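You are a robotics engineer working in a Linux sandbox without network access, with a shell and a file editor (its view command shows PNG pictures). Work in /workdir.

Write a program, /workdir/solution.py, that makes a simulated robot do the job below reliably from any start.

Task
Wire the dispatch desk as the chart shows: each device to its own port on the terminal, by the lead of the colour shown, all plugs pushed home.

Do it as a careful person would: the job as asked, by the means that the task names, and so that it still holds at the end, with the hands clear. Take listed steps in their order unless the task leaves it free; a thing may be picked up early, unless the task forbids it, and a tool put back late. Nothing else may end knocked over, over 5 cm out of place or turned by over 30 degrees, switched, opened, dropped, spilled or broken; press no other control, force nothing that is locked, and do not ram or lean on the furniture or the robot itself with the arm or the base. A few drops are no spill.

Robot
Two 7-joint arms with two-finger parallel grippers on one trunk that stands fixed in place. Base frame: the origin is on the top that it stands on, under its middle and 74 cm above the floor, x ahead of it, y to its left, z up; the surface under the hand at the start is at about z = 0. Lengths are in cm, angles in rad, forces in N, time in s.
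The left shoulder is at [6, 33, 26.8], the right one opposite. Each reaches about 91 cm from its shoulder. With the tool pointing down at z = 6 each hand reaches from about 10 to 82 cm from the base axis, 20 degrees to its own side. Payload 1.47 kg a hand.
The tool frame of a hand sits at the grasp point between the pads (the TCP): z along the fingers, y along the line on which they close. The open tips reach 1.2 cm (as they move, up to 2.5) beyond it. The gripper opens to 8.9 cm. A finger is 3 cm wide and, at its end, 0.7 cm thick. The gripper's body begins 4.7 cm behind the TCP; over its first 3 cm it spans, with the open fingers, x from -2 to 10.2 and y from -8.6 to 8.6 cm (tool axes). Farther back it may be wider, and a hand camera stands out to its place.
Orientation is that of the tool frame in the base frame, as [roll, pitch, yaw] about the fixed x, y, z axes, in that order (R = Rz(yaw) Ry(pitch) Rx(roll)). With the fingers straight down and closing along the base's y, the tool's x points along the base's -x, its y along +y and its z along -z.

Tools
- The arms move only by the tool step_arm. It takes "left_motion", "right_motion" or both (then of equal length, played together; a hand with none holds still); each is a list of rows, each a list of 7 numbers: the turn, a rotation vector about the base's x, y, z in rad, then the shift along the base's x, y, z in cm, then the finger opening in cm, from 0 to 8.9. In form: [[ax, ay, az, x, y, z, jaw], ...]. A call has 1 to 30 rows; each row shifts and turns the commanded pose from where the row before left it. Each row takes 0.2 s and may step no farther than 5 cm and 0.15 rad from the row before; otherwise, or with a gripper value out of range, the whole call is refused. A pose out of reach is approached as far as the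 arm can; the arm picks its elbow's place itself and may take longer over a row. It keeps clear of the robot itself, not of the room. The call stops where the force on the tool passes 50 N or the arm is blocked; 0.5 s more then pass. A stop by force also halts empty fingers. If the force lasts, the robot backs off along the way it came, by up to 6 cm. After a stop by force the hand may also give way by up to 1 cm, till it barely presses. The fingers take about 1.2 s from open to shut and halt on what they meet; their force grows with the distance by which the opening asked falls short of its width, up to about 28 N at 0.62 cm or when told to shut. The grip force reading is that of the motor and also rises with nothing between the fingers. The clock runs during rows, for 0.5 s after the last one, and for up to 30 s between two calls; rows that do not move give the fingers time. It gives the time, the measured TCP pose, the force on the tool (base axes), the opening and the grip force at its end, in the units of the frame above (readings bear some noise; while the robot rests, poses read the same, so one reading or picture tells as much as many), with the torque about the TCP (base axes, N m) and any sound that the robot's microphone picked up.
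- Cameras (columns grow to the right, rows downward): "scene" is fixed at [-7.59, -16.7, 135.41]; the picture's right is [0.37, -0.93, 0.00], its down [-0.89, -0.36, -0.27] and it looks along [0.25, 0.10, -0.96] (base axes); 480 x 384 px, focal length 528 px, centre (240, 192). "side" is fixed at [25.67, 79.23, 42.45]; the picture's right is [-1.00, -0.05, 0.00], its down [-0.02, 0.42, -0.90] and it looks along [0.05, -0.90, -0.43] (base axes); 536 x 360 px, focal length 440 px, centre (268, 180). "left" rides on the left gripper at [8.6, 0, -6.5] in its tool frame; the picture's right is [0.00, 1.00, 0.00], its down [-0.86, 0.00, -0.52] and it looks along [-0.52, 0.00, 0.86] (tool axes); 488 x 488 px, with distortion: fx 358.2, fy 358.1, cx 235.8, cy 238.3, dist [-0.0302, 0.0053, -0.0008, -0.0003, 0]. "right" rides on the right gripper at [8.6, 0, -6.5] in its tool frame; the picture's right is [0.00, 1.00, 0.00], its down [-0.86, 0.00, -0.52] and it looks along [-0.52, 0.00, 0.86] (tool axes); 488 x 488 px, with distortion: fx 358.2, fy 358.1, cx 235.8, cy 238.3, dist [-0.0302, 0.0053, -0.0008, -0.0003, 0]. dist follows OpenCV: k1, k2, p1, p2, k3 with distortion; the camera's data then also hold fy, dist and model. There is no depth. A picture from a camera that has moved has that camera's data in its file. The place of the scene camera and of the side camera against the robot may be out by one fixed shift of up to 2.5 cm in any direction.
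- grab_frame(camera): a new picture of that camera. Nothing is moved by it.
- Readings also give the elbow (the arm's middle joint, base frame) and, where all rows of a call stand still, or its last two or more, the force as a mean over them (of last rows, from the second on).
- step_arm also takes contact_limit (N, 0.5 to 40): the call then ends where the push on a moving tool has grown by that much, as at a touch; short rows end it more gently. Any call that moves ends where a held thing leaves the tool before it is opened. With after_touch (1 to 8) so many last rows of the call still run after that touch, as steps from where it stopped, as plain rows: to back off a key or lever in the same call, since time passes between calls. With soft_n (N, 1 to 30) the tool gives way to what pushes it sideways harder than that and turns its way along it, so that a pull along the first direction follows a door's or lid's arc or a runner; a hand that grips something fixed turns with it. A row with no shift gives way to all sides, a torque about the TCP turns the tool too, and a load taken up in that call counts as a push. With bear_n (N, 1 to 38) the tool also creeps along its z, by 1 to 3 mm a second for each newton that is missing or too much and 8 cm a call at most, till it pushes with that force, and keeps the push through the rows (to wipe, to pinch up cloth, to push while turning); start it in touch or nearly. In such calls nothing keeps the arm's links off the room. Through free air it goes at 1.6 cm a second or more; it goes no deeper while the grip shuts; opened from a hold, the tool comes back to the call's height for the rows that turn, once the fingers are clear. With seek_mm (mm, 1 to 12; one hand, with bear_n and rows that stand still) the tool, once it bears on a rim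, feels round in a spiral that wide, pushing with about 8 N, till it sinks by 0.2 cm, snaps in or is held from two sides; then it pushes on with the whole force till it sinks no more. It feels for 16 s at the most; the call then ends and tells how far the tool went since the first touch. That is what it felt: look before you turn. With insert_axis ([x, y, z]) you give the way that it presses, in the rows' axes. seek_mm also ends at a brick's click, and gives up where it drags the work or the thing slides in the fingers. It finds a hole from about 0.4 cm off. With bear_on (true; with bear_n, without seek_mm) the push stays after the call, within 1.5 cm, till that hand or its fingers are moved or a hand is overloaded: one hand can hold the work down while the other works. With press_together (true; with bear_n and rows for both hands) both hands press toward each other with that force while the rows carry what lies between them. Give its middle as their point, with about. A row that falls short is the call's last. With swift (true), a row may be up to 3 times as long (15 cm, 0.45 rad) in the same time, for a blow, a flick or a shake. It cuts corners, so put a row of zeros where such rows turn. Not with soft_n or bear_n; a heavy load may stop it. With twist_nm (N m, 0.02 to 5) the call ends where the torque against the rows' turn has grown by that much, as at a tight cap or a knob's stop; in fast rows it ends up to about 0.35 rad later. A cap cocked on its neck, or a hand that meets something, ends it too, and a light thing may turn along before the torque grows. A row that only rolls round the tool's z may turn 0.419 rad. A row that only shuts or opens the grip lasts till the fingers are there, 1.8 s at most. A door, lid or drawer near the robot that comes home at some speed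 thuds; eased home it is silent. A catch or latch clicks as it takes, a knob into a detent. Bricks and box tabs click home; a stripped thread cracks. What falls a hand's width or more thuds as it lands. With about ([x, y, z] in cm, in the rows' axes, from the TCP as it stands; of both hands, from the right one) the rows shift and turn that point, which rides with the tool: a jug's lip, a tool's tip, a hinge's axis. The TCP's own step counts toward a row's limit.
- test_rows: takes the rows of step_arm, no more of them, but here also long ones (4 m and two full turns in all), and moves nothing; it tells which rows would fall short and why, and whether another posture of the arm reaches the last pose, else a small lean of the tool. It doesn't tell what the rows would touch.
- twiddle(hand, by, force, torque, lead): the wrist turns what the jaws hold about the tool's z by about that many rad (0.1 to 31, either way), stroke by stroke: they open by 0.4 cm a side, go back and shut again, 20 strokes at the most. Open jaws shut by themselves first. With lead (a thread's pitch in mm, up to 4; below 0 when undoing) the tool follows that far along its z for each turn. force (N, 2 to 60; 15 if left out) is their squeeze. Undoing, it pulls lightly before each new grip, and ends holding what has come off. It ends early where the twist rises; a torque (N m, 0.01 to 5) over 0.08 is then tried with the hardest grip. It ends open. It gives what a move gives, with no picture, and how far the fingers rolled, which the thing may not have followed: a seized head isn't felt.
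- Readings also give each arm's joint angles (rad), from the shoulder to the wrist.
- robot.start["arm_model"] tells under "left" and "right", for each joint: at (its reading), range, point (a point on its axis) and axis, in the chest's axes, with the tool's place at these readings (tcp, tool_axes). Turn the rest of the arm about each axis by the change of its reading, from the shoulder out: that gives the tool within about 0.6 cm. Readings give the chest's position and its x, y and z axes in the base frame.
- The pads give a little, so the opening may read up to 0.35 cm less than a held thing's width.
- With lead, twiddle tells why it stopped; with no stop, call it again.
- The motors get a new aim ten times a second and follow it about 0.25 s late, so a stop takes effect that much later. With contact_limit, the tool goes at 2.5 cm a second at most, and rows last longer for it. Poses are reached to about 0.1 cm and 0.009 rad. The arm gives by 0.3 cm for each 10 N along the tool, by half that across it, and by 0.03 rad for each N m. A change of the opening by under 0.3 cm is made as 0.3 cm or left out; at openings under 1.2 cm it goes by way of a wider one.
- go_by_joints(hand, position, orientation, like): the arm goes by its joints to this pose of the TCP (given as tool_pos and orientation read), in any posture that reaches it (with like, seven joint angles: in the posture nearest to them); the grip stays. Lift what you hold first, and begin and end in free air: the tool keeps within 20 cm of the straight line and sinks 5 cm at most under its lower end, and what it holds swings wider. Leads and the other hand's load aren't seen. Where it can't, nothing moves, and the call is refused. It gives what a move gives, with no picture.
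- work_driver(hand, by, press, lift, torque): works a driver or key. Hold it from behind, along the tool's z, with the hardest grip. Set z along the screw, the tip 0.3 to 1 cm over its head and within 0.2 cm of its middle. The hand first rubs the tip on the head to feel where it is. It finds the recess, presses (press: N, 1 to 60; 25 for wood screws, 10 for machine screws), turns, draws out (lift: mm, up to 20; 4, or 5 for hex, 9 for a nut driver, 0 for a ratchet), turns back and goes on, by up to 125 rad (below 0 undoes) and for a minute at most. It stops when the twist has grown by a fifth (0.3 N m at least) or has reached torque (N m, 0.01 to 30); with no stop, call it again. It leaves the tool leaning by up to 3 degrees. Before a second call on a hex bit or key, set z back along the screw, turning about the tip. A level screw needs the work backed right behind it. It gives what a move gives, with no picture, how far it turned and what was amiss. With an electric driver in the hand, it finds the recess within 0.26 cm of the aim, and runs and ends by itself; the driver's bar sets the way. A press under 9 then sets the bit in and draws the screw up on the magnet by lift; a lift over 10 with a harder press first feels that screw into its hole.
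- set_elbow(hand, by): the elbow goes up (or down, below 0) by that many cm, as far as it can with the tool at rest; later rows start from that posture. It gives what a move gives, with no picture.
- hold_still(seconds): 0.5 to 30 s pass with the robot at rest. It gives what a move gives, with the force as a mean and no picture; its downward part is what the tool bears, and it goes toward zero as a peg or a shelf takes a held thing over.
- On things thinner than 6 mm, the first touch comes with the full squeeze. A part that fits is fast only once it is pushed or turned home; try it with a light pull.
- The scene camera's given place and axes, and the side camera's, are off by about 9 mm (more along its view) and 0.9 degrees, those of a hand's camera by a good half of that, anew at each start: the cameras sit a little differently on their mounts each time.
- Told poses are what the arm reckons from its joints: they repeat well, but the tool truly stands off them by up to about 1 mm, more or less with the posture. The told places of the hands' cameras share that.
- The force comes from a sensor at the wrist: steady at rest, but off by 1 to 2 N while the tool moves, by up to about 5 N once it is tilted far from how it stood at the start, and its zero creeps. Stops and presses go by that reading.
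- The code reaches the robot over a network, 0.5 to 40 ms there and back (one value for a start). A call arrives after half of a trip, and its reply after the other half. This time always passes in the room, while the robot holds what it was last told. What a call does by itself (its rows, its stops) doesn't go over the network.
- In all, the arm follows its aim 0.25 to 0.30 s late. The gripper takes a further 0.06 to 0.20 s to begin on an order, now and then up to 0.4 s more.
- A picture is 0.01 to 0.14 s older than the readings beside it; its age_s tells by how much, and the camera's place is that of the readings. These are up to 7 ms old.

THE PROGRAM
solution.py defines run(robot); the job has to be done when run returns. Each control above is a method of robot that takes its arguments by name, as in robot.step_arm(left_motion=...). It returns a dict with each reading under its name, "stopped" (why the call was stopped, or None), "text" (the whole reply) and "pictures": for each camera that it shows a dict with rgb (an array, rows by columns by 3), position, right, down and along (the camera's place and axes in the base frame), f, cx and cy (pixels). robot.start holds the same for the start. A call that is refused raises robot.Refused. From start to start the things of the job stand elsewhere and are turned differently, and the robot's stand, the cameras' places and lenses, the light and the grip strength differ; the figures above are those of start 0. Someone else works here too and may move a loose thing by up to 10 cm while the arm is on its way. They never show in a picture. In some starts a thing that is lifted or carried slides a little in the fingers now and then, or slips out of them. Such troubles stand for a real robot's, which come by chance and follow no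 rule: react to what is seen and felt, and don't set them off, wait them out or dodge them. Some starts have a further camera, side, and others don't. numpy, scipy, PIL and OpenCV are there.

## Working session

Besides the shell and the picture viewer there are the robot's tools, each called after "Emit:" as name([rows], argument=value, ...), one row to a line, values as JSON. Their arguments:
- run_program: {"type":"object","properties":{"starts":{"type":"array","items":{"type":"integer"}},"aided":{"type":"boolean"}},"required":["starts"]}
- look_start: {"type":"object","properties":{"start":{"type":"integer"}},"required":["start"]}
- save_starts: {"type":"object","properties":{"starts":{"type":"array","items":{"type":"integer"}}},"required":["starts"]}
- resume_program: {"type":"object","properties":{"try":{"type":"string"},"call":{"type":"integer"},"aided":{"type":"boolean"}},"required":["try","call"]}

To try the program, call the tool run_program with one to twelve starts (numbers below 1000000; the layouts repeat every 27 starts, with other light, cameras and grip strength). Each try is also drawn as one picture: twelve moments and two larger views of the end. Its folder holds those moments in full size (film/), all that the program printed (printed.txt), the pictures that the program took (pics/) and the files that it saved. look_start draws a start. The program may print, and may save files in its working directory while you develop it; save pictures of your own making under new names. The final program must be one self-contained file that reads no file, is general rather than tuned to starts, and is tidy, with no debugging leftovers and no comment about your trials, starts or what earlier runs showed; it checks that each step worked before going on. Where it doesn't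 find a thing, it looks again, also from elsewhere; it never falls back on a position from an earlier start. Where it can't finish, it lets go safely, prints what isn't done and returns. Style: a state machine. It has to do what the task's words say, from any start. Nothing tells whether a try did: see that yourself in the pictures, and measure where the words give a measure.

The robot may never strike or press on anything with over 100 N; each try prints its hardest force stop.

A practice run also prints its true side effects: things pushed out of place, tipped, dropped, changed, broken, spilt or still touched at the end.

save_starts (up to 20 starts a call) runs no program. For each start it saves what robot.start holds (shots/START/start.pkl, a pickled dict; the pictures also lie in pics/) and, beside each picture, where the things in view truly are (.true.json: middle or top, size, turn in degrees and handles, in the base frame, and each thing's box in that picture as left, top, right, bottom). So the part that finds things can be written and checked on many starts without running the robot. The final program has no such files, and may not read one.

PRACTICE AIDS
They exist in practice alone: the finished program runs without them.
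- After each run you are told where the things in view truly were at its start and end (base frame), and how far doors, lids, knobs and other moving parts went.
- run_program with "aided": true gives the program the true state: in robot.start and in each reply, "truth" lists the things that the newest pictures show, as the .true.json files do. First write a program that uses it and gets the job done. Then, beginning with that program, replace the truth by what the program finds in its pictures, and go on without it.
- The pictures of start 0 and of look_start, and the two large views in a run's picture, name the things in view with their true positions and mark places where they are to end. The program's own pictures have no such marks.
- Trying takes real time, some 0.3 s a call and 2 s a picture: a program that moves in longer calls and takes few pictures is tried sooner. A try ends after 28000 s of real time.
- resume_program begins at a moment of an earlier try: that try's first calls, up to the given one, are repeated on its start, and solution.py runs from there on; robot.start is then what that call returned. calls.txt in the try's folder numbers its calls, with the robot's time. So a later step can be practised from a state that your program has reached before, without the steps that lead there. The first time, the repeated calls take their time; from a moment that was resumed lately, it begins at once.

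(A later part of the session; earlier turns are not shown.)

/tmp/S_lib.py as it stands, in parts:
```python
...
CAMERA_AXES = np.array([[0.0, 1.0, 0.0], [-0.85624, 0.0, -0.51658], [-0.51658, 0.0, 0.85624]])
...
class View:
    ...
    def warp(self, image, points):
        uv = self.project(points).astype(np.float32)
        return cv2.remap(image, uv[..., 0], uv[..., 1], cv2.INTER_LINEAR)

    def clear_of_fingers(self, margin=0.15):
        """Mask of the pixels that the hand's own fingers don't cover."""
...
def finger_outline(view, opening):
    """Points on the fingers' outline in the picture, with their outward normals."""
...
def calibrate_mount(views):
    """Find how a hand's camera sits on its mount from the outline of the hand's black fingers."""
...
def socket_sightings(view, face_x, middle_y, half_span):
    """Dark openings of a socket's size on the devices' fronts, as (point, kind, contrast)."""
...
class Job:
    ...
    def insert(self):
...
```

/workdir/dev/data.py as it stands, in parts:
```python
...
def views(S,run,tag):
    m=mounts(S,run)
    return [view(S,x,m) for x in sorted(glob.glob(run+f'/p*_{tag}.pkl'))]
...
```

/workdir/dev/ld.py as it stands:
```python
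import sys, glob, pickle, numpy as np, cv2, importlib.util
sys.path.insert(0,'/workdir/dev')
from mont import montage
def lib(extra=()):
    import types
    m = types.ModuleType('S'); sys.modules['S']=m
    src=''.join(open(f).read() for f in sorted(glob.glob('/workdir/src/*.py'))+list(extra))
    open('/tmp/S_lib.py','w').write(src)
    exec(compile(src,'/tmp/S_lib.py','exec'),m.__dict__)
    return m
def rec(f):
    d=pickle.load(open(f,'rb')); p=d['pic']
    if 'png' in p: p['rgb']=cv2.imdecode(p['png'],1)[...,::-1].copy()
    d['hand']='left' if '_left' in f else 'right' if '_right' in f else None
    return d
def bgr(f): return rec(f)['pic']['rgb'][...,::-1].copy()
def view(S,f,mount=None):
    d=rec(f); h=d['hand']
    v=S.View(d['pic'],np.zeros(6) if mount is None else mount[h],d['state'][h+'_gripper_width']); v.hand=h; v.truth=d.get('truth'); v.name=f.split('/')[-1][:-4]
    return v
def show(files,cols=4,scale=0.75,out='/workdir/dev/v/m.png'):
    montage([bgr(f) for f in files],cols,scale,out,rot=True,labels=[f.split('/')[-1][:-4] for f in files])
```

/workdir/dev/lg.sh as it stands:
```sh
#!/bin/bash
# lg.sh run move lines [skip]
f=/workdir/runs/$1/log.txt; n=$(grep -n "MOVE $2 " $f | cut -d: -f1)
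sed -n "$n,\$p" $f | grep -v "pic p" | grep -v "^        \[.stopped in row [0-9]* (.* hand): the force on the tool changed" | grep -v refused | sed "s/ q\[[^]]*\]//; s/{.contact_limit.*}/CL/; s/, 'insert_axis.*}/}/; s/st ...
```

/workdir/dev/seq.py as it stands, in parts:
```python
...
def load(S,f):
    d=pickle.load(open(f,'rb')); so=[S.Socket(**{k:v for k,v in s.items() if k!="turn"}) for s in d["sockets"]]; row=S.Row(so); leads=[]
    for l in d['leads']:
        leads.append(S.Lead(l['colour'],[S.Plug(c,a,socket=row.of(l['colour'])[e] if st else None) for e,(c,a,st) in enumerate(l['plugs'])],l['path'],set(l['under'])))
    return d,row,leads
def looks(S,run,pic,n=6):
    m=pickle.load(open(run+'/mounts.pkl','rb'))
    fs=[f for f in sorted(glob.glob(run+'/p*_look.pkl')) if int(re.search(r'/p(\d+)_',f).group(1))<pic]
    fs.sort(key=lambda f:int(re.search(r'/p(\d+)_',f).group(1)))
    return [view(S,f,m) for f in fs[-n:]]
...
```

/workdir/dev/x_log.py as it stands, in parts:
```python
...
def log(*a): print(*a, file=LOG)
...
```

```bash
cd /workdir; cat > dev/t_sock2.py <<'EOF'
import sys; sys.path.insert(0,'/workdir/dev')
from data import *
S=lib(); np.set_printoptions(precision=2,suppress=True,linewidth=200)
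run='/workdir/runs/'+sys.argv[1]
vs=views(S,run,'survey')
for v in vs:
    print(v.name,v.place,v.focal,v.centre,v.dist[:2])
    for p,k,c in S.socket_sightings(v,39.0,v.place[1],14.0): print('     ',p,k,'%.2f'%c)
show([run+'/'+v.name+'.pkl' for v in vs],5,0.55)
EOF
python3 dev/t_sock2.py 021_start18
```

```text
p000_left_survey [22.93 50.28 19.68] [358.2 358.1] [235.8 238.3] [-0.03  0.01]
p001_right_survey [22.96 -5.94 19.07] [358.2 358.1] [235.8 238.3] [-0.03  0.01]
      [ 39.   -18.32   3.36] slot 0.73
      [39.   -9.01  3.38] jack 0.92
      [39.   -5.59  3.39] round 0.86
      [39.   -2.17  3.4 ] slot 0.78
      [39.    1.25  3.4 ] slot 0.82
      [39.    4.66  3.42] slot 0.79
p002_left_survey [22.37 40.2  19.67] [358.2 358.1] [235.8 238.3] [-0.03  0.01]
      [39.   31.56  3.43] slot 0.66
p003_right_survey [ 22.96 -17.88  19.06] [358.2 358.1] [235.8 238.3] [-0.03  0.01]
      [ 39.   -28.42   3.34] round 0.72
      [ 39.   -18.91   3.34] slot 0.73
      [39.   -9.58  3.35] jack 1.08
      [39.   -6.16  3.35] round 0.87
p004_left_survey [22.26 29.64 19.71] [358.2 358.1] [235.8 238.3] [-0.03  0.01]
      [39.   17.07  3.38] slot 0.89
      [39.   31.55  3.4 ] slot 0.62
p005_right_survey [ 22.96 -29.94  19.07] [358.2 358.1] [235.8 238.3] [-0.03  0.01]
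      [ 39.   -39.06   3.34] jack 1.11
      [ 39.   -29.07   3.34] round 0.73
      [ 39.   -19.55   3.36] slot 0.82
p006_left_survey [22.24 17.68 19.7 ] [358.2 358.1] [235.8 238.3] [-0.03  0.01]
      [39.    5.28  3.41] slot 0.78
      [39.   17.04  3.42] slot 0.86
      [39.   15.81  5.12] round 0.15
p007_right_survey [ 23.16 -40.48  18.98] [358.2 358.1] [235.8 238.3] [-0.03  0.01]
      [ 39.   -39.65   3.35] jack 1.19
      [ 39.   -29.67   3.34] round 0.74
p008_left_survey [22.26  5.57 19.66] [358.2 358.1] [235.8 238.3] [-0.03  0.01]
      [39.   -5.56  3.41] round 0.96
      [39.   -1.98  3.41] slot 0.77
      [39.    1.61  3.43] slot 0.75
      [39.    5.21  3.44] slot 0.76
      [39.   17.01  3.45] slot 0.89
      [39.    3.99  5.15] round 0.15
      [39.   15.76  5.13] round 0.17
p009_right_survey [ 23.48 -50.95  19.04] [358.2 358.1] [235.8 238.3] [-0.03  0.01]
```

View /workdir/dev/v/m.png

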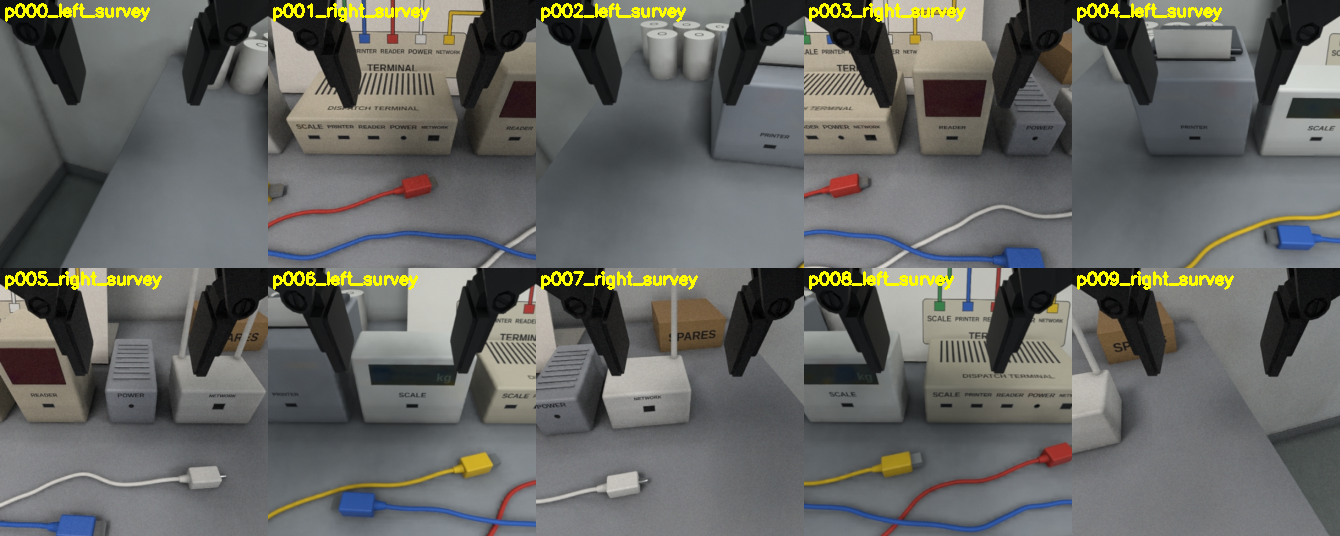

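```bash
cd /workdir; cat > /tmp/t.py <<'EOF'
import sys; sys.path.insert(0,'/workdir/dev')
from data import *
S=lib(); np.set_printoptions(precision=3,suppress=True,linewidth=200)
run='/workdir/runs/021_start18'
for f in sorted(glob.glob(run+'/p*_survey.pkl'))[2:8]:
    d=rec(f); h=d['hand']; print(h,d['pic']['position'],d['state'][h+'_tool_pos'],d['state'][h+'_orientation'],d['state'][h+'_gripper_width'],d['pic']['f'])
ims=[]
for h in ('left','right'):
    vs=[view(S,f) for f in sorted(glob.glob(run+f'/p*_{h}_survey.pkl'))]
    m,q=S.calibrate_mount(vs); print(h,m,q)
    v=vs[2]; im=cv2.resize(np.clip(v.rgb[...,::-1].astype(float)*2.2,0,255).astype(np.uint8),None,fx=2,fy=2,interpolation=cv2.INTER_CUBIC)
    _,uv,n=S.finger_outline(v,v.opening)
    for p in uv: cv2.circle(im,tuple((2*p+0.5).round().astype(int)),1,(0,0,255),-1)
    ims.append(im[520:])
cv2.imwrite('/workdir/dev/v/m.png',np.vstack(ims))
EOF
python3 /tmp/t.py
```

```text
left [23.1  40.63 19.1 ] [32.97, 42.0, 14.99] [-3.142, 0.262, -3.007] 6.48 358.2
right [ 23.77 -17.96  18.21] [32.95, -18.01, 14.95] [3.141, 0.262, 3.14] 6.48 358.2
left [23.04 29.97 19.14] [33.01, 30.0, 15.07] [-3.14, 0.263, -3.14] 6.48 358.2
right [ 23.77 -30.02  18.23] [32.98, -29.98, 14.99] [-3.14, 0.262, -3.141] 6.48 358.2
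left [23.02 18.01 19.13] [32.97, 18.03, 15.04] [-3.14, 0.263, -3.14] 6.48 358.2
right [ 23.96 -40.67  18.14] [33.08, -41.87, 14.95] [-3.138, 0.265, 3.012] 6.48 358.2
left [-0.328 -0.13  -0.958  0.001  0.002 -0.004] 0.88
right [ 0.081  0.046 -1.17   0.004  0.004 -0.006] 0.9177777777777778
```

View /workdir/dev/v/m.png

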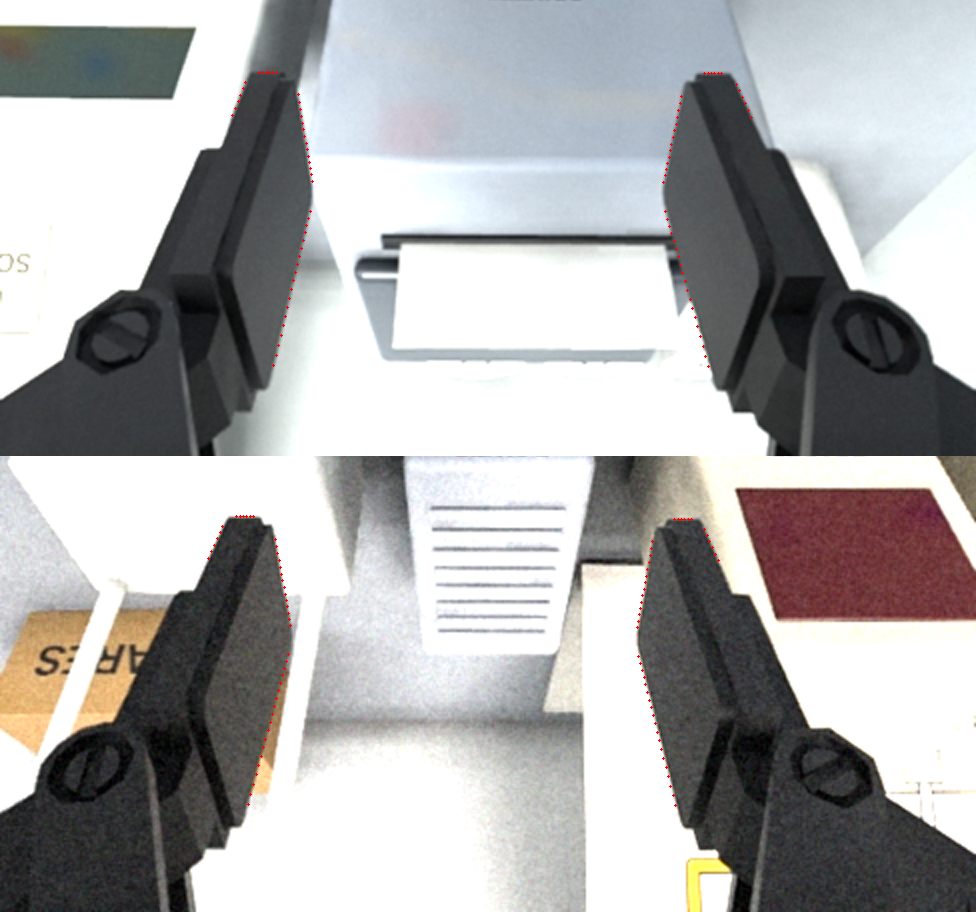

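```bash
cd /workdir; cat > /tmp/t.py <<'EOF'
import sys; sys.path.insert(0,'/workdir/dev')
from data import *
S=lib(); np.set_printoptions(precision=3,suppress=True,linewidth=200)
from scipy.spatial.transform import Rotation as R
def seat(pic,st,h):
    A=R.from_euler('xyz',st[h+'_orientation']).as_matrix()
    p=(np.array(pic['position'])-st[h+'_tool_pos'])@A
    ax=np.array([pic['right'],pic['down'],pic['along']])@A
    return (p-S.CAMERA_PLACE)@S.CAMERA_AXES.T, R.from_matrix(ax@S.CAMERA_AXES.T).as_rotvec(), pic['f'],pic['cx'],pic['cy'],np.shape(pic['rgb'])
for i in range(27):
    st=pickle.load(open(f'shots/{i}/start.pkl','rb'))
    for h in ('left','right'):
        s=seat(st['pictures'][h],st,h)
        if i<2 or np.abs(s[0]).max()>0.04 or np.abs(s[1]).max()>0.003 or s[2]!=358.2: print(i,h,*s)
for run in sorted(glob.glob('runs/0*')):
    for h in ('left','right'):
        fs=sorted(glob.glob(run+f'/p*_{h}_survey.pkl'))
        if fs:
            d=rec(fs[2]); s=seat(d['pic'],d['state'],h)
            if np.abs(s[0]).max()>0.04 or np.abs(s[1]).max()>0.003 or s[2]!=358.2: print(run,h,*s)
print([k for k in st if k!='pictures'])
st=pickle.load(open(f'shots/25/start.pkl','rb')); print(st['text'][:1500]); print({k:(v['position'],v['f']) for k,v in st['pictures'].items()})
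EOF
python3 /tmp/t.py; grep -n "grab_frame" -A0 runs/021_start18/calls.txt | head -2; ls runs/021_start18/pics | head -5; cat runs/021_start18/pics/$(ls runs/021_start18/pics | grep json | sed -n 6p)
```

```text
0 left [-0.019  0.009 -0.053] [0. 0. 0.] 358.2 235.8 238.3 (488, 488, 3)
0 right [ 0.001 -0.009 -0.037] [-0.001 -0.     0.001] 358.2 235.8 238.3 (488, 488, 3)
1 left [-0.039  0.009 -0.053] [ 0.001 -0.001 -0.   ] 358.2 235.8 238.3 (488, 488, 3)
1 right [-0.009 -0.022 -0.002] [-0.    -0.001  0.001] 358.2 235.8 238.3 (488, 488, 3)
2 left [ 0.037  0.033 -0.042] [ 0.002  0.001 -0.   ] 358.2 235.8 238.3 (488, 488, 3)
3 left [ 0.043  0.023 -0.057] [ 0.002 -0.002  0.   ] 358.2 235.8 238.3 (488, 488, 3)
4 left [-0.076  0.033 -0.074] [ 0.002 -0.002 -0.001] 358.2 235.8 238.3 (488, 488, 3)
5 left [ 0.029 -0.041 -0.106] [0.003 0.    0.   ] 358.2 235.8 238.3 (488, 488, 3)
5 right [ 0.054  0.019 -0.012] [ 0.002  0.    -0.   ] 358.2 235.8 238.3 (488, 488, 3)
6 left [-0.014 -0.056 -0.049] [ 0.001  0.001 -0.002] 358.2 235.8 238.3 (488, 488, 3)
6 right [-0.004 -0.194  0.186] [-0.     0.001 -0.   ] 358.2 235.8 238.3 (488, 488, 3)
7 left [-0.074  0.019 -0.07 ] [ 0.    -0.     0.001] 358.2 235.8 238.3 (488, 488, 3)
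8 left [ 0.054 -0.035 -0.083] [0.001 0.    0.   ] 358.2 235.8 238.3 (488, 488, 3)
8 right [ 0.033 -0.048 -0.017] [-0.    -0.    -0.001] 358.2 235.8 238.3 (488, 488, 3)
9 left [ 0.049 -0.026 -0.074] [0.001 0.    0.001] 358.2 235.8 238.3 (488, 488, 3)
10 left [ 0.058 -0.005 -0.05 ] [ 0.002  0.    -0.001] 358.2 235.8 238.3 (488, 488, 3)
11 left [-0.066 -0.034 -0.079] [ 0.001  0.002 -0.   ] 358.2 235.8 238.3 (488, 488, 3)
11 right [-0.02  -0.029 -0.029] [-0.     0.003  0.   ] 358.2 235.8 238.3 (488, 488, 3)
12 left [ 0.016  0.011 -0.043] [0.003 0.    0.001] 358.2 235.8 238.3 (488, 488, 3)
13 left [-0.041 -0.026 -0.074] [ 0.    -0.001  0.003] 358.2 235.8 238.3 (488, 488, 3)
13 right [ 0.015 -0.024 -0.038] [-0.    -0.001  0.003] 358.2 235.8 238.3 (488, 488, 3)
14 left [-0.019 -0.05  -0.053] [-0.    -0.002  0.001] 358.2 235.8 238.3 (488, 488, 3)
15 left [-0.013 -0.103 -0.062] [0.001 0.002 0.001] 358.2 235.8 238.3 (488, 488, 3)
15 right [ 0.    -0.062 -0.014] [ 0.001 -0.     0.002] 358.2 235.8 238.3 (488, 488, 3)
16 left [-0.038 -0.017 -0.069] [ 0.001  0.    -0.   ] 358.2 235.8 238.3 (488, 488, 3)
16 right [-0.001 -0.041  0.01 ] [0.001 0.001 0.001] 358.2 235.8 238.3 (488, 488, 3)
17 left [ 0.011 -0.003 -0.072] [ 0.001 -0.     0.002] 358.2 235.8 238.3 (488, 488, 3)
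17 right [ 0.029 -0.045 -0.036] [-0.001  0.001  0.002] 358.2 235.8 238.3 (488, 488, 3)
18 right [-0.004 -0.054  1.135] [ 0.     0.001 -0.   ] 358.2 235.8 238.3 (488, 488, 3)
19 left [-0.046  0.038 -0.05 ] [ 0.003 -0.     0.001] 358.2 235.8 238.3 (488, 488, 3)
20 left [ 0.044  0.01  -0.017] [ 0.002  0.    -0.   ] 358.2 235.8 238.3 (488, 488, 3)
20 right [-0.005 -0.051  0.001] [0.003 0.001 0.001] 358.2 235.8 238.3 (488, 488, 3)
21 left [-0.009 -0.041 -0.106] [0. 0. 0.] 358.2 235.8 238.3 (488, 488, 3)
21 right [ 0.008 -0.043 -0.026] [-0.     0.     0.001] 358.2 235.8 238.3 (488, 488, 3)
22 left [ 0.038 -0.041 -0.112] [ 0.002 -0.    -0.   ] 358.2 235.8 238.3 (488, 488, 3)
22 right [ 0.044  0.015 -0.026] [ 0.001 -0.001 -0.   ] 358.2 235.8 238.3 (488, 488, 3)
23 left [ 0.065  0.004 -0.071] [0.002 0.    0.   ] 358.2 235.8 238.3 (488, 488, 3)
24 left [-0.01  -0.051 -0.089] [ 0.001 -0.001 -0.001] 358.2 235.8 238.3 (488, 488, 3)
25 left [ 0.07  -0.002 -0.094] [ 0.001  0.002 -0.001] 358.2 235.8 238.3 (488, 488, 3)
25 right [ 0.022 -0.045 -0.004] [ 0.001  0.001 -0.001] 358.2 235.8 238.3 (488, 488, 3)
26 left [-0.052  0.053 -0.05 ] [ 0.002 -0.001  0.001] 358.2 235.8 238.3 (488, 488, 3)
26 right [-0.031 -0.03   0.204] [ 0.002 -0.001  0.001] 358.2 235.8 238.3 (488, 488, 3)
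runs/011_start11 left [-0.035  0.017 -0.097] [0.001 0.003 0.   ] 358.2 235.8 238.3 (488, 488, 3)
runs/011_start11 right [ 0.004 -0.052 -0.039] [0.002 0.001 0.001] 358.2 235.8 238.3 (488, 488, 3)
runs/011_start3 left [ 0.034  0.047 -0.037] [ 0.001 -0.002 -0.   ] 358.2 235.8 238.3 (488, 488, 3)
runs/011_start9 left [ 0.032  0.042 -0.042] [-0.     0.001 -0.001] 358.2 235.8 238.3 (488, 488, 3)
runs/014_start13 left [-0.054 -0.006 -0.049] [-0.    -0.001  0.002] 358.2 235.8 238.3 (488, 488, 3)
runs/014_start13 right [ 0.03  -0.035 -0.021] [ 0.001 -0.     0.004] 358.2 235.8 238.3 (488, 488, 3)
runs/014_start14 left [ 0.024  0.001 -0.098] [-0.001 -0.001  0.001] 358.2 235.8 238.3 (488, 488, 3)
runs/014_start14 right [-0.018 -0.042 -0.043] [0.    0.    0.001] 358.2 235.8 238.3 (488, 488, 3)
runs/014_start15 left [-0.09  -0.075 -0.092] [-0.     0.001  0.001] 358.2 235.8 238.3 (488, 488, 3)
runs/014_start16 left [-0.024  0.    -0.056] [ 0. -0.  0.] 358.2 235.8 238.3 (488, 488, 3)
runs/014_start16 right [ 0.006 -0.057 -0.015] [ 0.001  0.001 -0.   ] 358.2 235.8 238.3 (488, 488, 3)
runs/014_start17 left [ 0.044 -0.019 -0.048] [ 0.001 -0.     0.002] 358.2 235.8 238.3 (488, 488, 3)
runs/014_start17 right [ 0.05  -0.048 -0.006] [0.001 0.001 0.002] 358.2 235.8 238.3 (488, 488, 3)
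runs/014_start30 left [-0.03   0.036 -0.048] [-0. -0.  0.] 358.2 235.8 238.3 (488, 488, 3)
runs/014_start36 left [ 0.012  0.082 -0.014] [ 0.    -0.001  0.001] 358.2 235.8 238.3 (488, 488, 3)
runs/014_start38 left [-0.039  0.003 -0.097] [0.001 0.002 0.   ] 358.2 235.8 238.3 (488, 488, 3)
runs/014_start38 right [-0.076 -0.021 -0.021] [-0.001  0.002  0.   ] 358.2 235.8 238.3 (488, 488, 3)
runs/021_start18 right [-0.043 -0.044  1.124] [-0.001  0.    -0.002] 358.2 235.8 238.3 (488, 488, 3)
runs/021_start19 left [-0.04   0.037 -0.018] [ 0.003 -0.001  0.001] 358.2 235.8 238.3 (488, 488, 3)
runs/021_start20 left [-0.007  0.008 -0.049] [0.003 0.    0.   ] 358.2 235.8 238.3 (488, 488, 3)
runs/021_start21 left [-0.002 -0.004 -0.104] [ 0.     0.003 -0.001] 358.2 235.8 238.3 (488, 488, 3)
runs/021_start22 left [ 0.03  -0.007 -0.093] [ 0.001 -0.002 -0.   ] 358.2 235.8 238.3 (488, 488, 3)
runs/021_start23 left [ 0.032  0.009 -0.062] [ 0.001 -0.001  0.   ] 358.2 235.8 238.3 (488, 488, 3)
runs/021_start24 left [-0.015 -0.012 -0.113] [ 0.001 -0.    -0.001] 358.2 235.8 238.3 (488, 488, 3)
runs/021_start25 left [ 0.055  0.028 -0.1  ] [ 0.001  0.002 -0.001] 358.2 235.8 238.3 (488, 488, 3)
runs/021_start25 right [ 0.047 -0.026 -0.011] [ 0.001  0.003 -0.001] 358.2 235.8 238.3 (488, 488, 3)
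['stopped', 'text', 'clock', 'left_tool_pos', 'left_orientation', 'left_ft_force', 'left_ft_torque', 'left_gripper_width', 'left_grasp_force', 'left_joint angles', 'left_elbow', 'right_tool_pos', 'right_orientation', 'right_ft_force', 'right_ft_torque', 'right_gripper_width', 'right_grasp_force', 'right_joint angles', 'right_elbow', 'chest position', 'chest axes', 'arm_model']
clock: 0.0
left_tool_pos: [37.73, 10.56, 32.46]
left_orientation: [3.141, 0.0, -3.142]
left_ft_force: [0.0, 0.0, 0.0]
left_ft_torque: [0.0, 0.0, 0.0]
left_gripper_width: 8.9
left_grasp_force: 0.0
left_joint angles: [0.871, -0.316, -0.216, 2.077, -0.068, 1.374, -2.463]
left_elbow: [4.1, 37.0, 56.2]
right_tool_pos: [34.48, -18.62, 34.97]
right_orientation: [3.142, 0.0, 3.141]
right_ft_force: [0.0, 0.0, 0.0]
right_ft_torque: [0.0, 0.0, 0.0]
right_gripper_width: 8.9
right_grasp_force: 0.1
right_joint angles: [1.068, -0.606, -0.421, 2.18, -0.236, 1.527, -2.416]
right_elbow: [1.69, -45.18, 53.61]
chest position: [-0.0, 0.01, 26.79]
chest axes: [[1.0, 0.0, 0.0], [0.0, 1.0, 0.0], [0.0, 0.0, 1.0]]
head pan, tilt: [-0.117, 1.089]
{'scene': (array([-7.92, -0.95, 75.53]), 249.5), 'right': (array([ 25.84, -18.59,  41.45]), 358.2), 'left': (array([29.08, 10.63, 39.04]), 358.2), 'side': (array([ 19.71, -84.3 ,  53.01]), 380.4)}
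4:4 4.6 s grab_frame
5:5 4.7 s grab_frame
000_left.json
000_left.png
000_right.json
000_right.png
000_scene.json
{"position": [23.77, -6.02, 18.23], "right": [0.002, 1.0, -0.0018], "down": [0.6936, -0.0002, 0.7203], "along": [0.7203, -0.0026, -0.6936], "f": 358.2, "cx": 235.8, "cy": 238.3, "fy": 358.1, "dist": [-0.0302, 0.0053, -0.0008, -0.0003, 0], "model": "radial", "age_s": 0.034}
```

```bash
cd /workdir; cat > /tmp/t.py <<'EOF'
import sys; sys.path.insert(0,'/workdir/dev')
from seq import *
S=lib(); ims=[]
for r in (18,20,22,21):
    run=f'/workdir/runs/021_start{r}'; d,row,leads=load(S,sorted(glob.glob(run+'/m*1.pkl'))[0]); vs=looks(S,run,d['pic'])
    res=0.25; Y,X=np.meshgrid(np.arange(row.middle+85,row.middle-85,-res),np.arange(50,-12,-res)); P=np.stack([X,Y,np.zeros_like(Y)],-1)
    best=np.full(Y.shape,1e9); im=np.zeros(Y.shape+(3,),np.uint8)
    for v in vs:
        dd=np.where(v.warp(v.clear_of_fingers(),P)>0,np.abs(Y-v.place[1]),1e9); k=dd<best; best[k]=dd[k]; im[k]=v.warp(v.rgb,P)[k]
    im=np.clip(im[...,::-1]*1.4,0,255).astype(np.uint8).copy()
    for o in range(-80,81,10): cv2.line(im,(int((85-o)/res),0),(int((85-o)/res),10),(0,255,255),1); cv2.putText(im,str(o),(int((85-o)/res)-10,24),0,0.35,(0,255,255))
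    cv2.putText(im,f'{r} mid {row.middle:.1f}',(280,230),0,0.5,(0,255,255))
    ims.append(im)
cv2.imwrite('/workdir/dev/v/m.png',np.vstack([np.hstack(ims[:2]),np.hstack(ims[2:])]))
EOF
python3 /tmp/t.py
cat > dev/rolled.py <<'EOF'
import sys,glob,re
for f in sorted(glob.glob(f'/workdir/runs/{sys.argv[1]}*/log.txt')):
    for blk in open(f).read().split('   MOVE ')[1:]:
        tag=blk.split()[1]
        if not re.match(sys.argv[2],tag): continue
        out=[]
        for part in blk.split('\n== look')[0].split('\n== ')[1:]:
            if part.split()[0] in ('grip','carry'):
                for m in re.finditer(r'\] [lr] \[(.*?)\] .*? F\[(.*?)\] w([0-9.]+) q\[.*?\] (.*)',part):
                    z=m[1].split(',')[2]; F=[round(float(v)) for v in m[2].split(',')]
                    st='50!' if 'passed its' in m[4] else 'S'+re.search(r'row (\d+)',m[4])[1] if 'stopped' in m[4] else ''
                    out.append(f"{part[0]}:z{z.strip()} {F[0]},{F[1]},{F[2]} w{m[3]} {st}")
        print(f.split('/')[-2][4:],blk.split()[0],tag,' | '.join(out[:3]+out[4:5]+out[5:][-1:]))
EOF
python3 dev/rolled.py 021 '.p.\d+'
```

```text
start18 1 ypR16 g:z2.92 0,0,0 w2.59  | g:z2.89 0,-1,3 w2.59  | g:z2.9 0,0,4 w1.91  | c:z4.91 0,0,0 w1.87 
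start18 2 rpR16 g:z2.95 0,0,0 w2.63  | g:z2.92 -2,-2,8 w2.63  | g:z2.86 -1,-1,6 w1.94  | c:z4.92 0,0,0 w1.87 
start18 8 rpL16 g:z2.93 -1,0,1 w2.56  | g:z2.83 0,3,7 w2.59  | g:z2.85 0,1,7 w1.94  | c:z4.88 -1,-1,0 w1.87 
start19 1 gpR16 g:z2.9 0,0,0 w2.6  | g:z2.83 0,1,4 w2.6  | g:z2.84 1,0,6 w1.95  | c:z4.92 0,0,0 w1.85 
start20 2 bpL28 g:z3.06 -2,2,4 w2.6  | g:z2.85 -3,1,6 w2.68  | g:z2.96 -1,2,8 w2.0  | c:z5.1 0,0,0 w2.0 
start20 10 gpR16 g:z2.93 0,0,1 w2.6  | g:z2.85 0,2,4 w2.6  | g:z2.85 1,-1,6 w1.96  | c:z3.0 -2,1,4 w1.84 S2 | c:z4.2 0,1,-1 w1.84 
start20 17 gpR16 g:z2.94 0,0,0 w2.6  | g:z2.84 0,2,4 w2.6  | g:z2.85 0,2,6 w1.96  | c:z4.93 0,-5,-1 w1.84 S14 | c:z4.55 0,0,0 w1.8 
start20 21 gpR16 g:z2.92 0,0,0 w2.6 S16 | g:z2.83 0,0,4 w2.6  | g:z2.88 0,0,5 w1.92  | c:z3.01 -1,1,4 w1.84 S2 | c:z4.21 0,0,-1 w1.84 
start21 2 rpR28 g:z3.16 -1,0,0 w2.56  | g:z3.02 -3,-3,7 w2.56  | g:z2.98 -1,-1,4 w2.05  | c:z4.88 0,0,0 w1.98 
start21 7 gpR16 g:z2.92 0,0,1 w2.56  | g:z2.84 1,1,6 w2.56  | g:z2.82 1,2,6 w1.95  | c:z4.86 0,0,0 w1.82 
start21 12 gpR16 g:z2.9 1,0,3 w2.56  | g:z2.85 0,1,5 w2.56  | g:z2.99 -2,1,13 w1.82  | c:z4.88 0,0,1 w1.82 
start22 1 bpL28 g:z3.11 -2,3,0 w2.56 S15 | g:z2.86 -5,3,6 w2.64  | g:z2.98 -3,1,8 w1.99  | c:z5.13 -1,2,-1 w1.99 
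start22 22 rpL16 g:z2.93 2,-1,2 w2.6 S16 | g:z2.89 3,-3,7 w2.6  | g:z2.83 2,-2,6 w1.88  | c:z3.12 -1,-3,10 w1.6 S2 | c:z4.3 1,-1,1 w1.6 
start22 26 rpL16 
start22 30 rpL16 g:z2.95 1,-1,2 w2.6 S16 | g:z2.88 2,-3,6 w2.6  | g:z2.8 3,-1,6 w1.6  | c:z4.94 2,-1,2 w1.6 
start23 1 wpR28 g:z3.16 0,0,0 w2.6  | g:z2.85 -4,-2,7 w2.65  | g:z2.93 -2,0,8 w2.05  | c:z5.17 1,0,0 w2.0  | c:z5.09 0,0,0 w2.0 
start23 2 gpR16 g:z2.97 0,0,0 w2.6  | g:z2.86 -1,-2,6 w2.6  | g:z2.83 -1,-2,6 w1.91  | c:z4.93 1,0,0 w1.84 
start23 6 bpR16 g:z3.24 -1,0,2 w2.55 S16 | g:z3.36 0,0,0 w2.55  | g:z3.35 0,0,0 w1.84  | c:z4.89 0,1,0 w1.84 
start23 7 bpR16 g:z2.9 0,0,0 w2.55  | g:z2.79 0,-1,4 w2.55  | g:z2.83 -1,-1,6 w1.96  | c:z2.91 -1,0,4 w1.89 S2 | c:z4.24 0,0,-1 w1.89 
start23 8 bpL22 g:z3.02 0,1,0 w2.6  | g:z2.86 1,6,8 w2.65  | g:z2.93 -2,3,10 w2.0  | c:z5.01 0,0,-1 w1.91 
start23 9 bpR16 g:z3.14 0,-1,2 w2.65 S16 | g:z3.01 1,-2,5 w2.65  | g:z3.06 -1,2,7 w1.89  | c:z4.86 0,0,0 w1.84 
start23 10 bpR16 g:z2.88 0,0,0 w2.55  | g:z2.84 0,1,4 w2.55  | g:z2.83 0,0,6 w1.96  | c:z2.99 0,0,2 w1.84 S2 | c:z3.71 0,0,0 w1.84 
start23 11 bpR16 g:z3.11 0,-1,2 w2.55 S16 | g:z3.04 1,-2,5 w2.6  | g:z2.88 0,-1,3 w1.96  | c:z4.85 0,0,0 w1.89 
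start23 14 bpR16 g:z3.23 0,-1,2 w2.53 S16 | g:z3.34 0,-1,0 w2.55  | g:z3.37 0,-1,0 w1.89  | c:z4.84 0,0,0 w1.89 
start23 16 bpR16 g:z2.88 0,-1,0 w2.65  | g:z2.81 1,-3,4 w2.65  | g:z2.88 0,-2,5 w1.91  | c:z4.9 1,0,0 w1.89 
start24 1 wpR16 g:z2.91 -5,2,11 w2.6 S16 | g:z2.64 1,0,2 w2.55 50! | g:z2.82 -6,3,19 w1.88  | c:z4.91 0,0,0 w1.79  | c:z4.88 0,0,0 w1.79 
start25 1 bpL22 g:z3.01 0,0,0 w2.59 S16 | g:z2.79 -7,1,11 w2.72  | g:z2.92 -2,2,10 w1.98  | c:z2.94 0,0,1 w1.95 S1 | c:z3.48 0,0,0 w1.95 
start25 2 bpR22 g:z3.05 0,0,0 w2.62  | g:z3.01 -2,-2,5 w2.62  | g:z2.92 0,0,4 w1.98  | c:z3.0 0,0,1 w1.95 S2 | c:z3.62 0,0,0 w1.95 
start25 3 bpR16 g:z2.92 0,0,1 w2.59 S16 | g:z2.89 -6,-3,16 w2.62  | g:z2.92 1,0,1 w1.89 50! | c:z2.95 -6,-2,15 w1.89 S1 | c:z4.33 0,0,0 w1.89 
start25 4 bpR16 g:z2.91 0,0,1 w2.56 S16 | g:z2.83 -10,-3,20 w2.69  | g:z2.87 -11,1,25 w1.92  | c:z2.88 0,1,1 w1.92 S1 | c:z3.45 0,0,0 w1.82 
start25 5 bpR16 g:z2.91 -2,-1,5 w2.62 S16 | g:z2.77 -14,-5,26 w2.82  | g:z2.85 -6,-2,16 w1.89  | c:z2.92 0,2,5 w1.82 S1 | c:z4.22 0,0,0 w1.79 
start25 6 bpR22 g:z3.09 0,0,0 w2.62  | g:z3.0 -2,-2,5 w2.62  | g:z2.92 0,0,4 w1.98  | c:z3.0 0,0,2 w1.95 S2 | c:z3.79 0,0,0 w1.95 
start25 13 bpR16 g:z2.93 0,0,1 w2.59 S16 | g:z2.9 -1,-2,6 w2.59  | g:z2.86 0,0,3 w1.95  | c:z4.89 0,1,0 w1.89 
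```

View /workdir/dev/v/m.png

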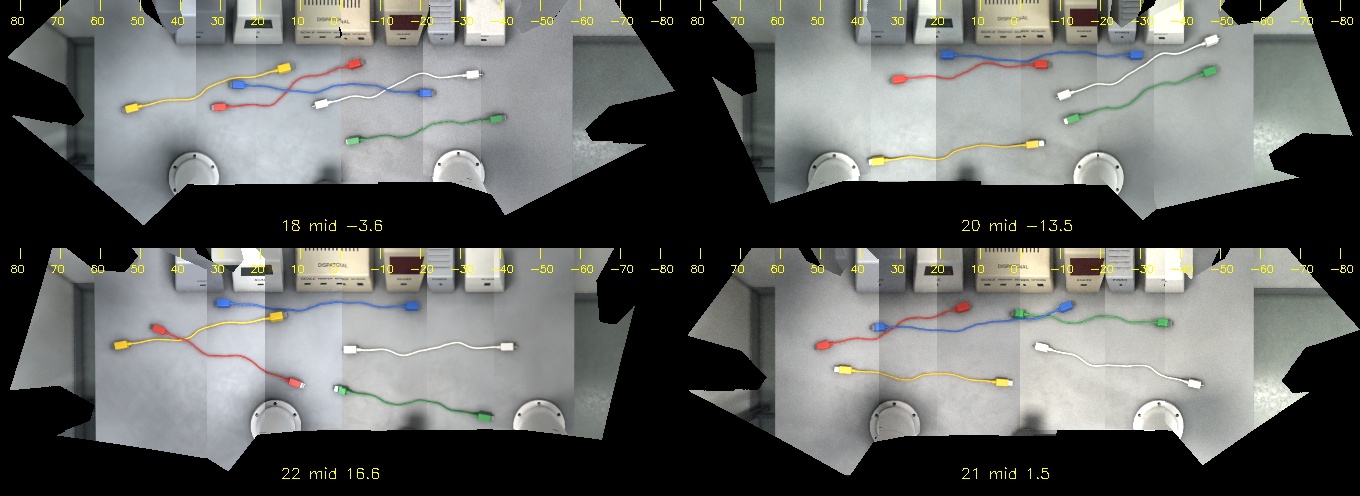

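```bash
cd /workdir; python3 dev/seq.py 021_start23 1 16 3 0.25; grep MOVE runs/021_start23/log.txt | sed 's/ style.*//' | cut -c1-150; W=230 bash dev/lg.sh 021_start23 9 32 | tail -14
```

```text
   MOVE 1 wpR28 cost -2.11 way [[36.0, -47.0, -260.0], [21.0, -55.0, -260.0]]
   MOVE 2 gpR16 cost -0.55 way [[33.0, 1.0, -83.0], [29.0, 4.0, -83.0]]
   MOVE 3 bpR cost -0.51 way [[30.0, 12.0, -87.0], [13.0, 12.0, -87.0]]
   MOVE 4 gcR cost -0.23 way [[30.0, -18.0, -67.0], [30.0, -28.0, -96.0]]
   MOVE 5 gIL cost -0.25 way [[24.0, -5.0, 112.0], [30.0, -1.0, 112.0], [30.0, 7.0, 67.0], [34.0, 17.0, 0.0]]
   MOVE 6 bpR16 cost -2.74 way [[26.0, -25.0, -109.0], [21.0, -34.0, -81.0]]
   MOVE 7 bpR16 cost -1.90 way [[20.0, -33.0, -92.0], [20.0, -43.0, -64.0]]
   MOVE 8 bpL22 cost -2.04 way [[13.0, 10.0, 129.0], [13.0, 20.0, 100.0]]
   MOVE 9 bpR16 cost -0.43 way [[22.0, -25.0, -97.0], [22.0, -35.0, -68.0]]
   MOVE 10 bpR16 cost -0.64 way [[22.0, -35.0, -260.0], [14.0, -50.0, -260.0]]
   MOVE 11 bpR16 cost -1.31 way [[17.0, 10.0, -70.0], [17.0, 20.0, -98.0]]
   MOVE 12 rpL cost -0.16 way [[31.0, 46.0, 76.0], [23.0, 51.0, 105.0]]
   MOVE 13 gIL cost 0.58 way [[25.0, -12.0, -65.0], [28.0, -6.0, -43.0], [31.0, -0.0, -22.0], [34.0, 5.0, 0.0]]
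   MOVE 14 bpR16 cost -1.84 way [[22.0, -22.0, -112.0], [27.0, -31.0, -83.0]]
   MOVE 15 bpL cost -1.76 way [[20.0, 14.0, -46.0], [15.0, 14.0, -46.0]]
   MOVE 16 bpR16 cost -0.74 way [[28.0, -26.0, -94.0], [25.0, -30.0, -94.0]]
   MOVE 17 bIL cost 1.02 way [[18.0, 13.0, 143.0], [23.0, 19.0, 95.0], [28.0, 25.0, 48.0], [34.0, 32.0, 0.0]]
   MOVE 18 ycL cost -1.26 way [[19.0, 16.0, -60.0], [11.0, 11.0, -89.0]]
   MOVE 19 ycL cost -1.02 way [[20.0, 8.0, 1.0], [12.0, 13.0, -28.0]]
   MOVE 20 bIR cost -0.87 way [[28.0, -4.0, -71.0], [30.0, -2.0, -47.0], [32.0, -0.0, -24.0], [34.0, 2.0, 0.0]]
   MOVE 21 ycR cost -0.39 way [[15.0, 10.0, -179.0], [15.0, -7.0, -179.0]]
   MOVE 22 wIL cost 0.64 way [[22.0, -16.0, 109.0], [26.0, -13.0, 73.0], [30.0, -9.0, 36.0], [34.0, -6.0, 0.0]]
   MOVE 24 wcR cost -1.28 way [[24.0, -17.0, -98.0], [29.0, -8.0, -126.0]]
   MOVE 25 wIR cost -1.15 way [[22.0, -30.0, -118.0], [30.0, -30.0, -118.0], [30.0, -29.0, -71.0], [34.0, -29.0, 0.0]]
   MOVE 26 yIR cost 0.30 way [[24.0, -4.0, 22.0], [27.0, -16.0, 15.0], [30.0, -28.0, 7.0], [34.0, -40.0, 0.0]]
   MOVE 28 ypR cost -0.83 way [[27.0, -38.0, -20.0], [27.0, -21.0, -20.0]]
   MOVE 29 yIL cost -0.54 way [[17.0, -6.0, 37.0], [23.0, -7.0, 25.0], [28.0, -8.0, 12.0], [34.0, -9.0, 0.0]]
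#263 [391.5] r [22.74, -35.0, 25.0] h-68.4 l0.1 r-16.1 F[0.0, -0.1, 0.0] w8.83 
#264 [393.0] go_by_jointsr [25.02, -16.44, 27.03] h0.3 l-20.0 r0.1 F[-0.3, -0.2, -0.1] w8.83 {'hand': 'right', 'position': [25.00490470975152, -16.493749435392882, 27.0], 'like': [np.float64(0.7151514249653873), -0.2, 0.0, 2.3, 0.
#265 [395.2] go_by_jointsl [24.95, 9.44, 27.01] h0.1 l-19.8 r0.1 F[-0.5, 0.3, -0.6] w8.88 {'hand': 'left', 'position': [25.00490470975152, 9.506250564607118, 27.0], 'like': [np.float64(0.8906312056616472), -0.2, 0.0, 2.3, 0.0, 1.0
#266 [396.0] l [24.99, 9.48, 27.03] h0.2 l-19.8 r-0.0 F[-0.5, 0.3, -0.6] w8.88 
#266 [396.0] r [25.02, -16.48, 27.03] h-0.1 l-20.0 r-0.0 F[-0.2, -0.3, -0.1] w8.83 
#269 [397.6] l [24.94, 26.56, 26.98] h-0.1 l-20.0 r-0.1 F[-0.3, 0.5, -0.8] w8.88 
#269 [397.6] r [24.94, -33.5, 26.99] h-16.5 l-20.0 r0.3 F[-0.1, -0.2, 0.0] w8.83 
#272 [399.6] l [24.96, 43.54, 27.04] h44.2 l-20.1 r-0.2 F[-0.5, 0.4, -0.8] w8.88 
#272 [399.6] r [24.98, -50.46, 27.02] h-57.4 l-20.1 r-0.2 F[-0.3, -0.2, -0.4] w8.83 
leads [('red', 36.8, [0, 1], '', [0.89, 0.96]), ('yellow', 39.5, [0, 1], '', [0.95, 0.86]), ('green', 37.1, [1], {'blue'}, [1.0, 0.86]), ('blue', 47.8, [0, 1], {'green'}, [0.88, 0.94]), ('white', 39.8, [0, 1], {'blue'}, [0.9, 0.84
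== plan
#275 [405.6] go_by_jointsl [21.95, 52.0, 38.0] h70.0 l0.1 r-0.1 F[-0.1, -0.4, -0.7] w8.88 {'hand': 'left', 'position': [22.0, 52.0, 38.0], 'like': [np.float64(-0.870903457075653), -0.2, 0.0, 2.3, 0.0, 1.0, np.float64(-2.7907656342
#276 [410.5] go_by_jointsr [22.72, -35.13, 25.0] h100.4 l0.1 r16.1 F[-0.1, -0.3, 0.0] w8.83 {'hand': 'right', 'position': [22.739672134466414, -35.163355522465324, 25.0], 'like': [np.float64(-0.12852287893611605), -0.2, 0.0, 2.3, 
MOVE 10 bpR16 cost -0.64 way [[22.0, -35.0, -260.0], [14.0, -50.0, -260.0]]
```

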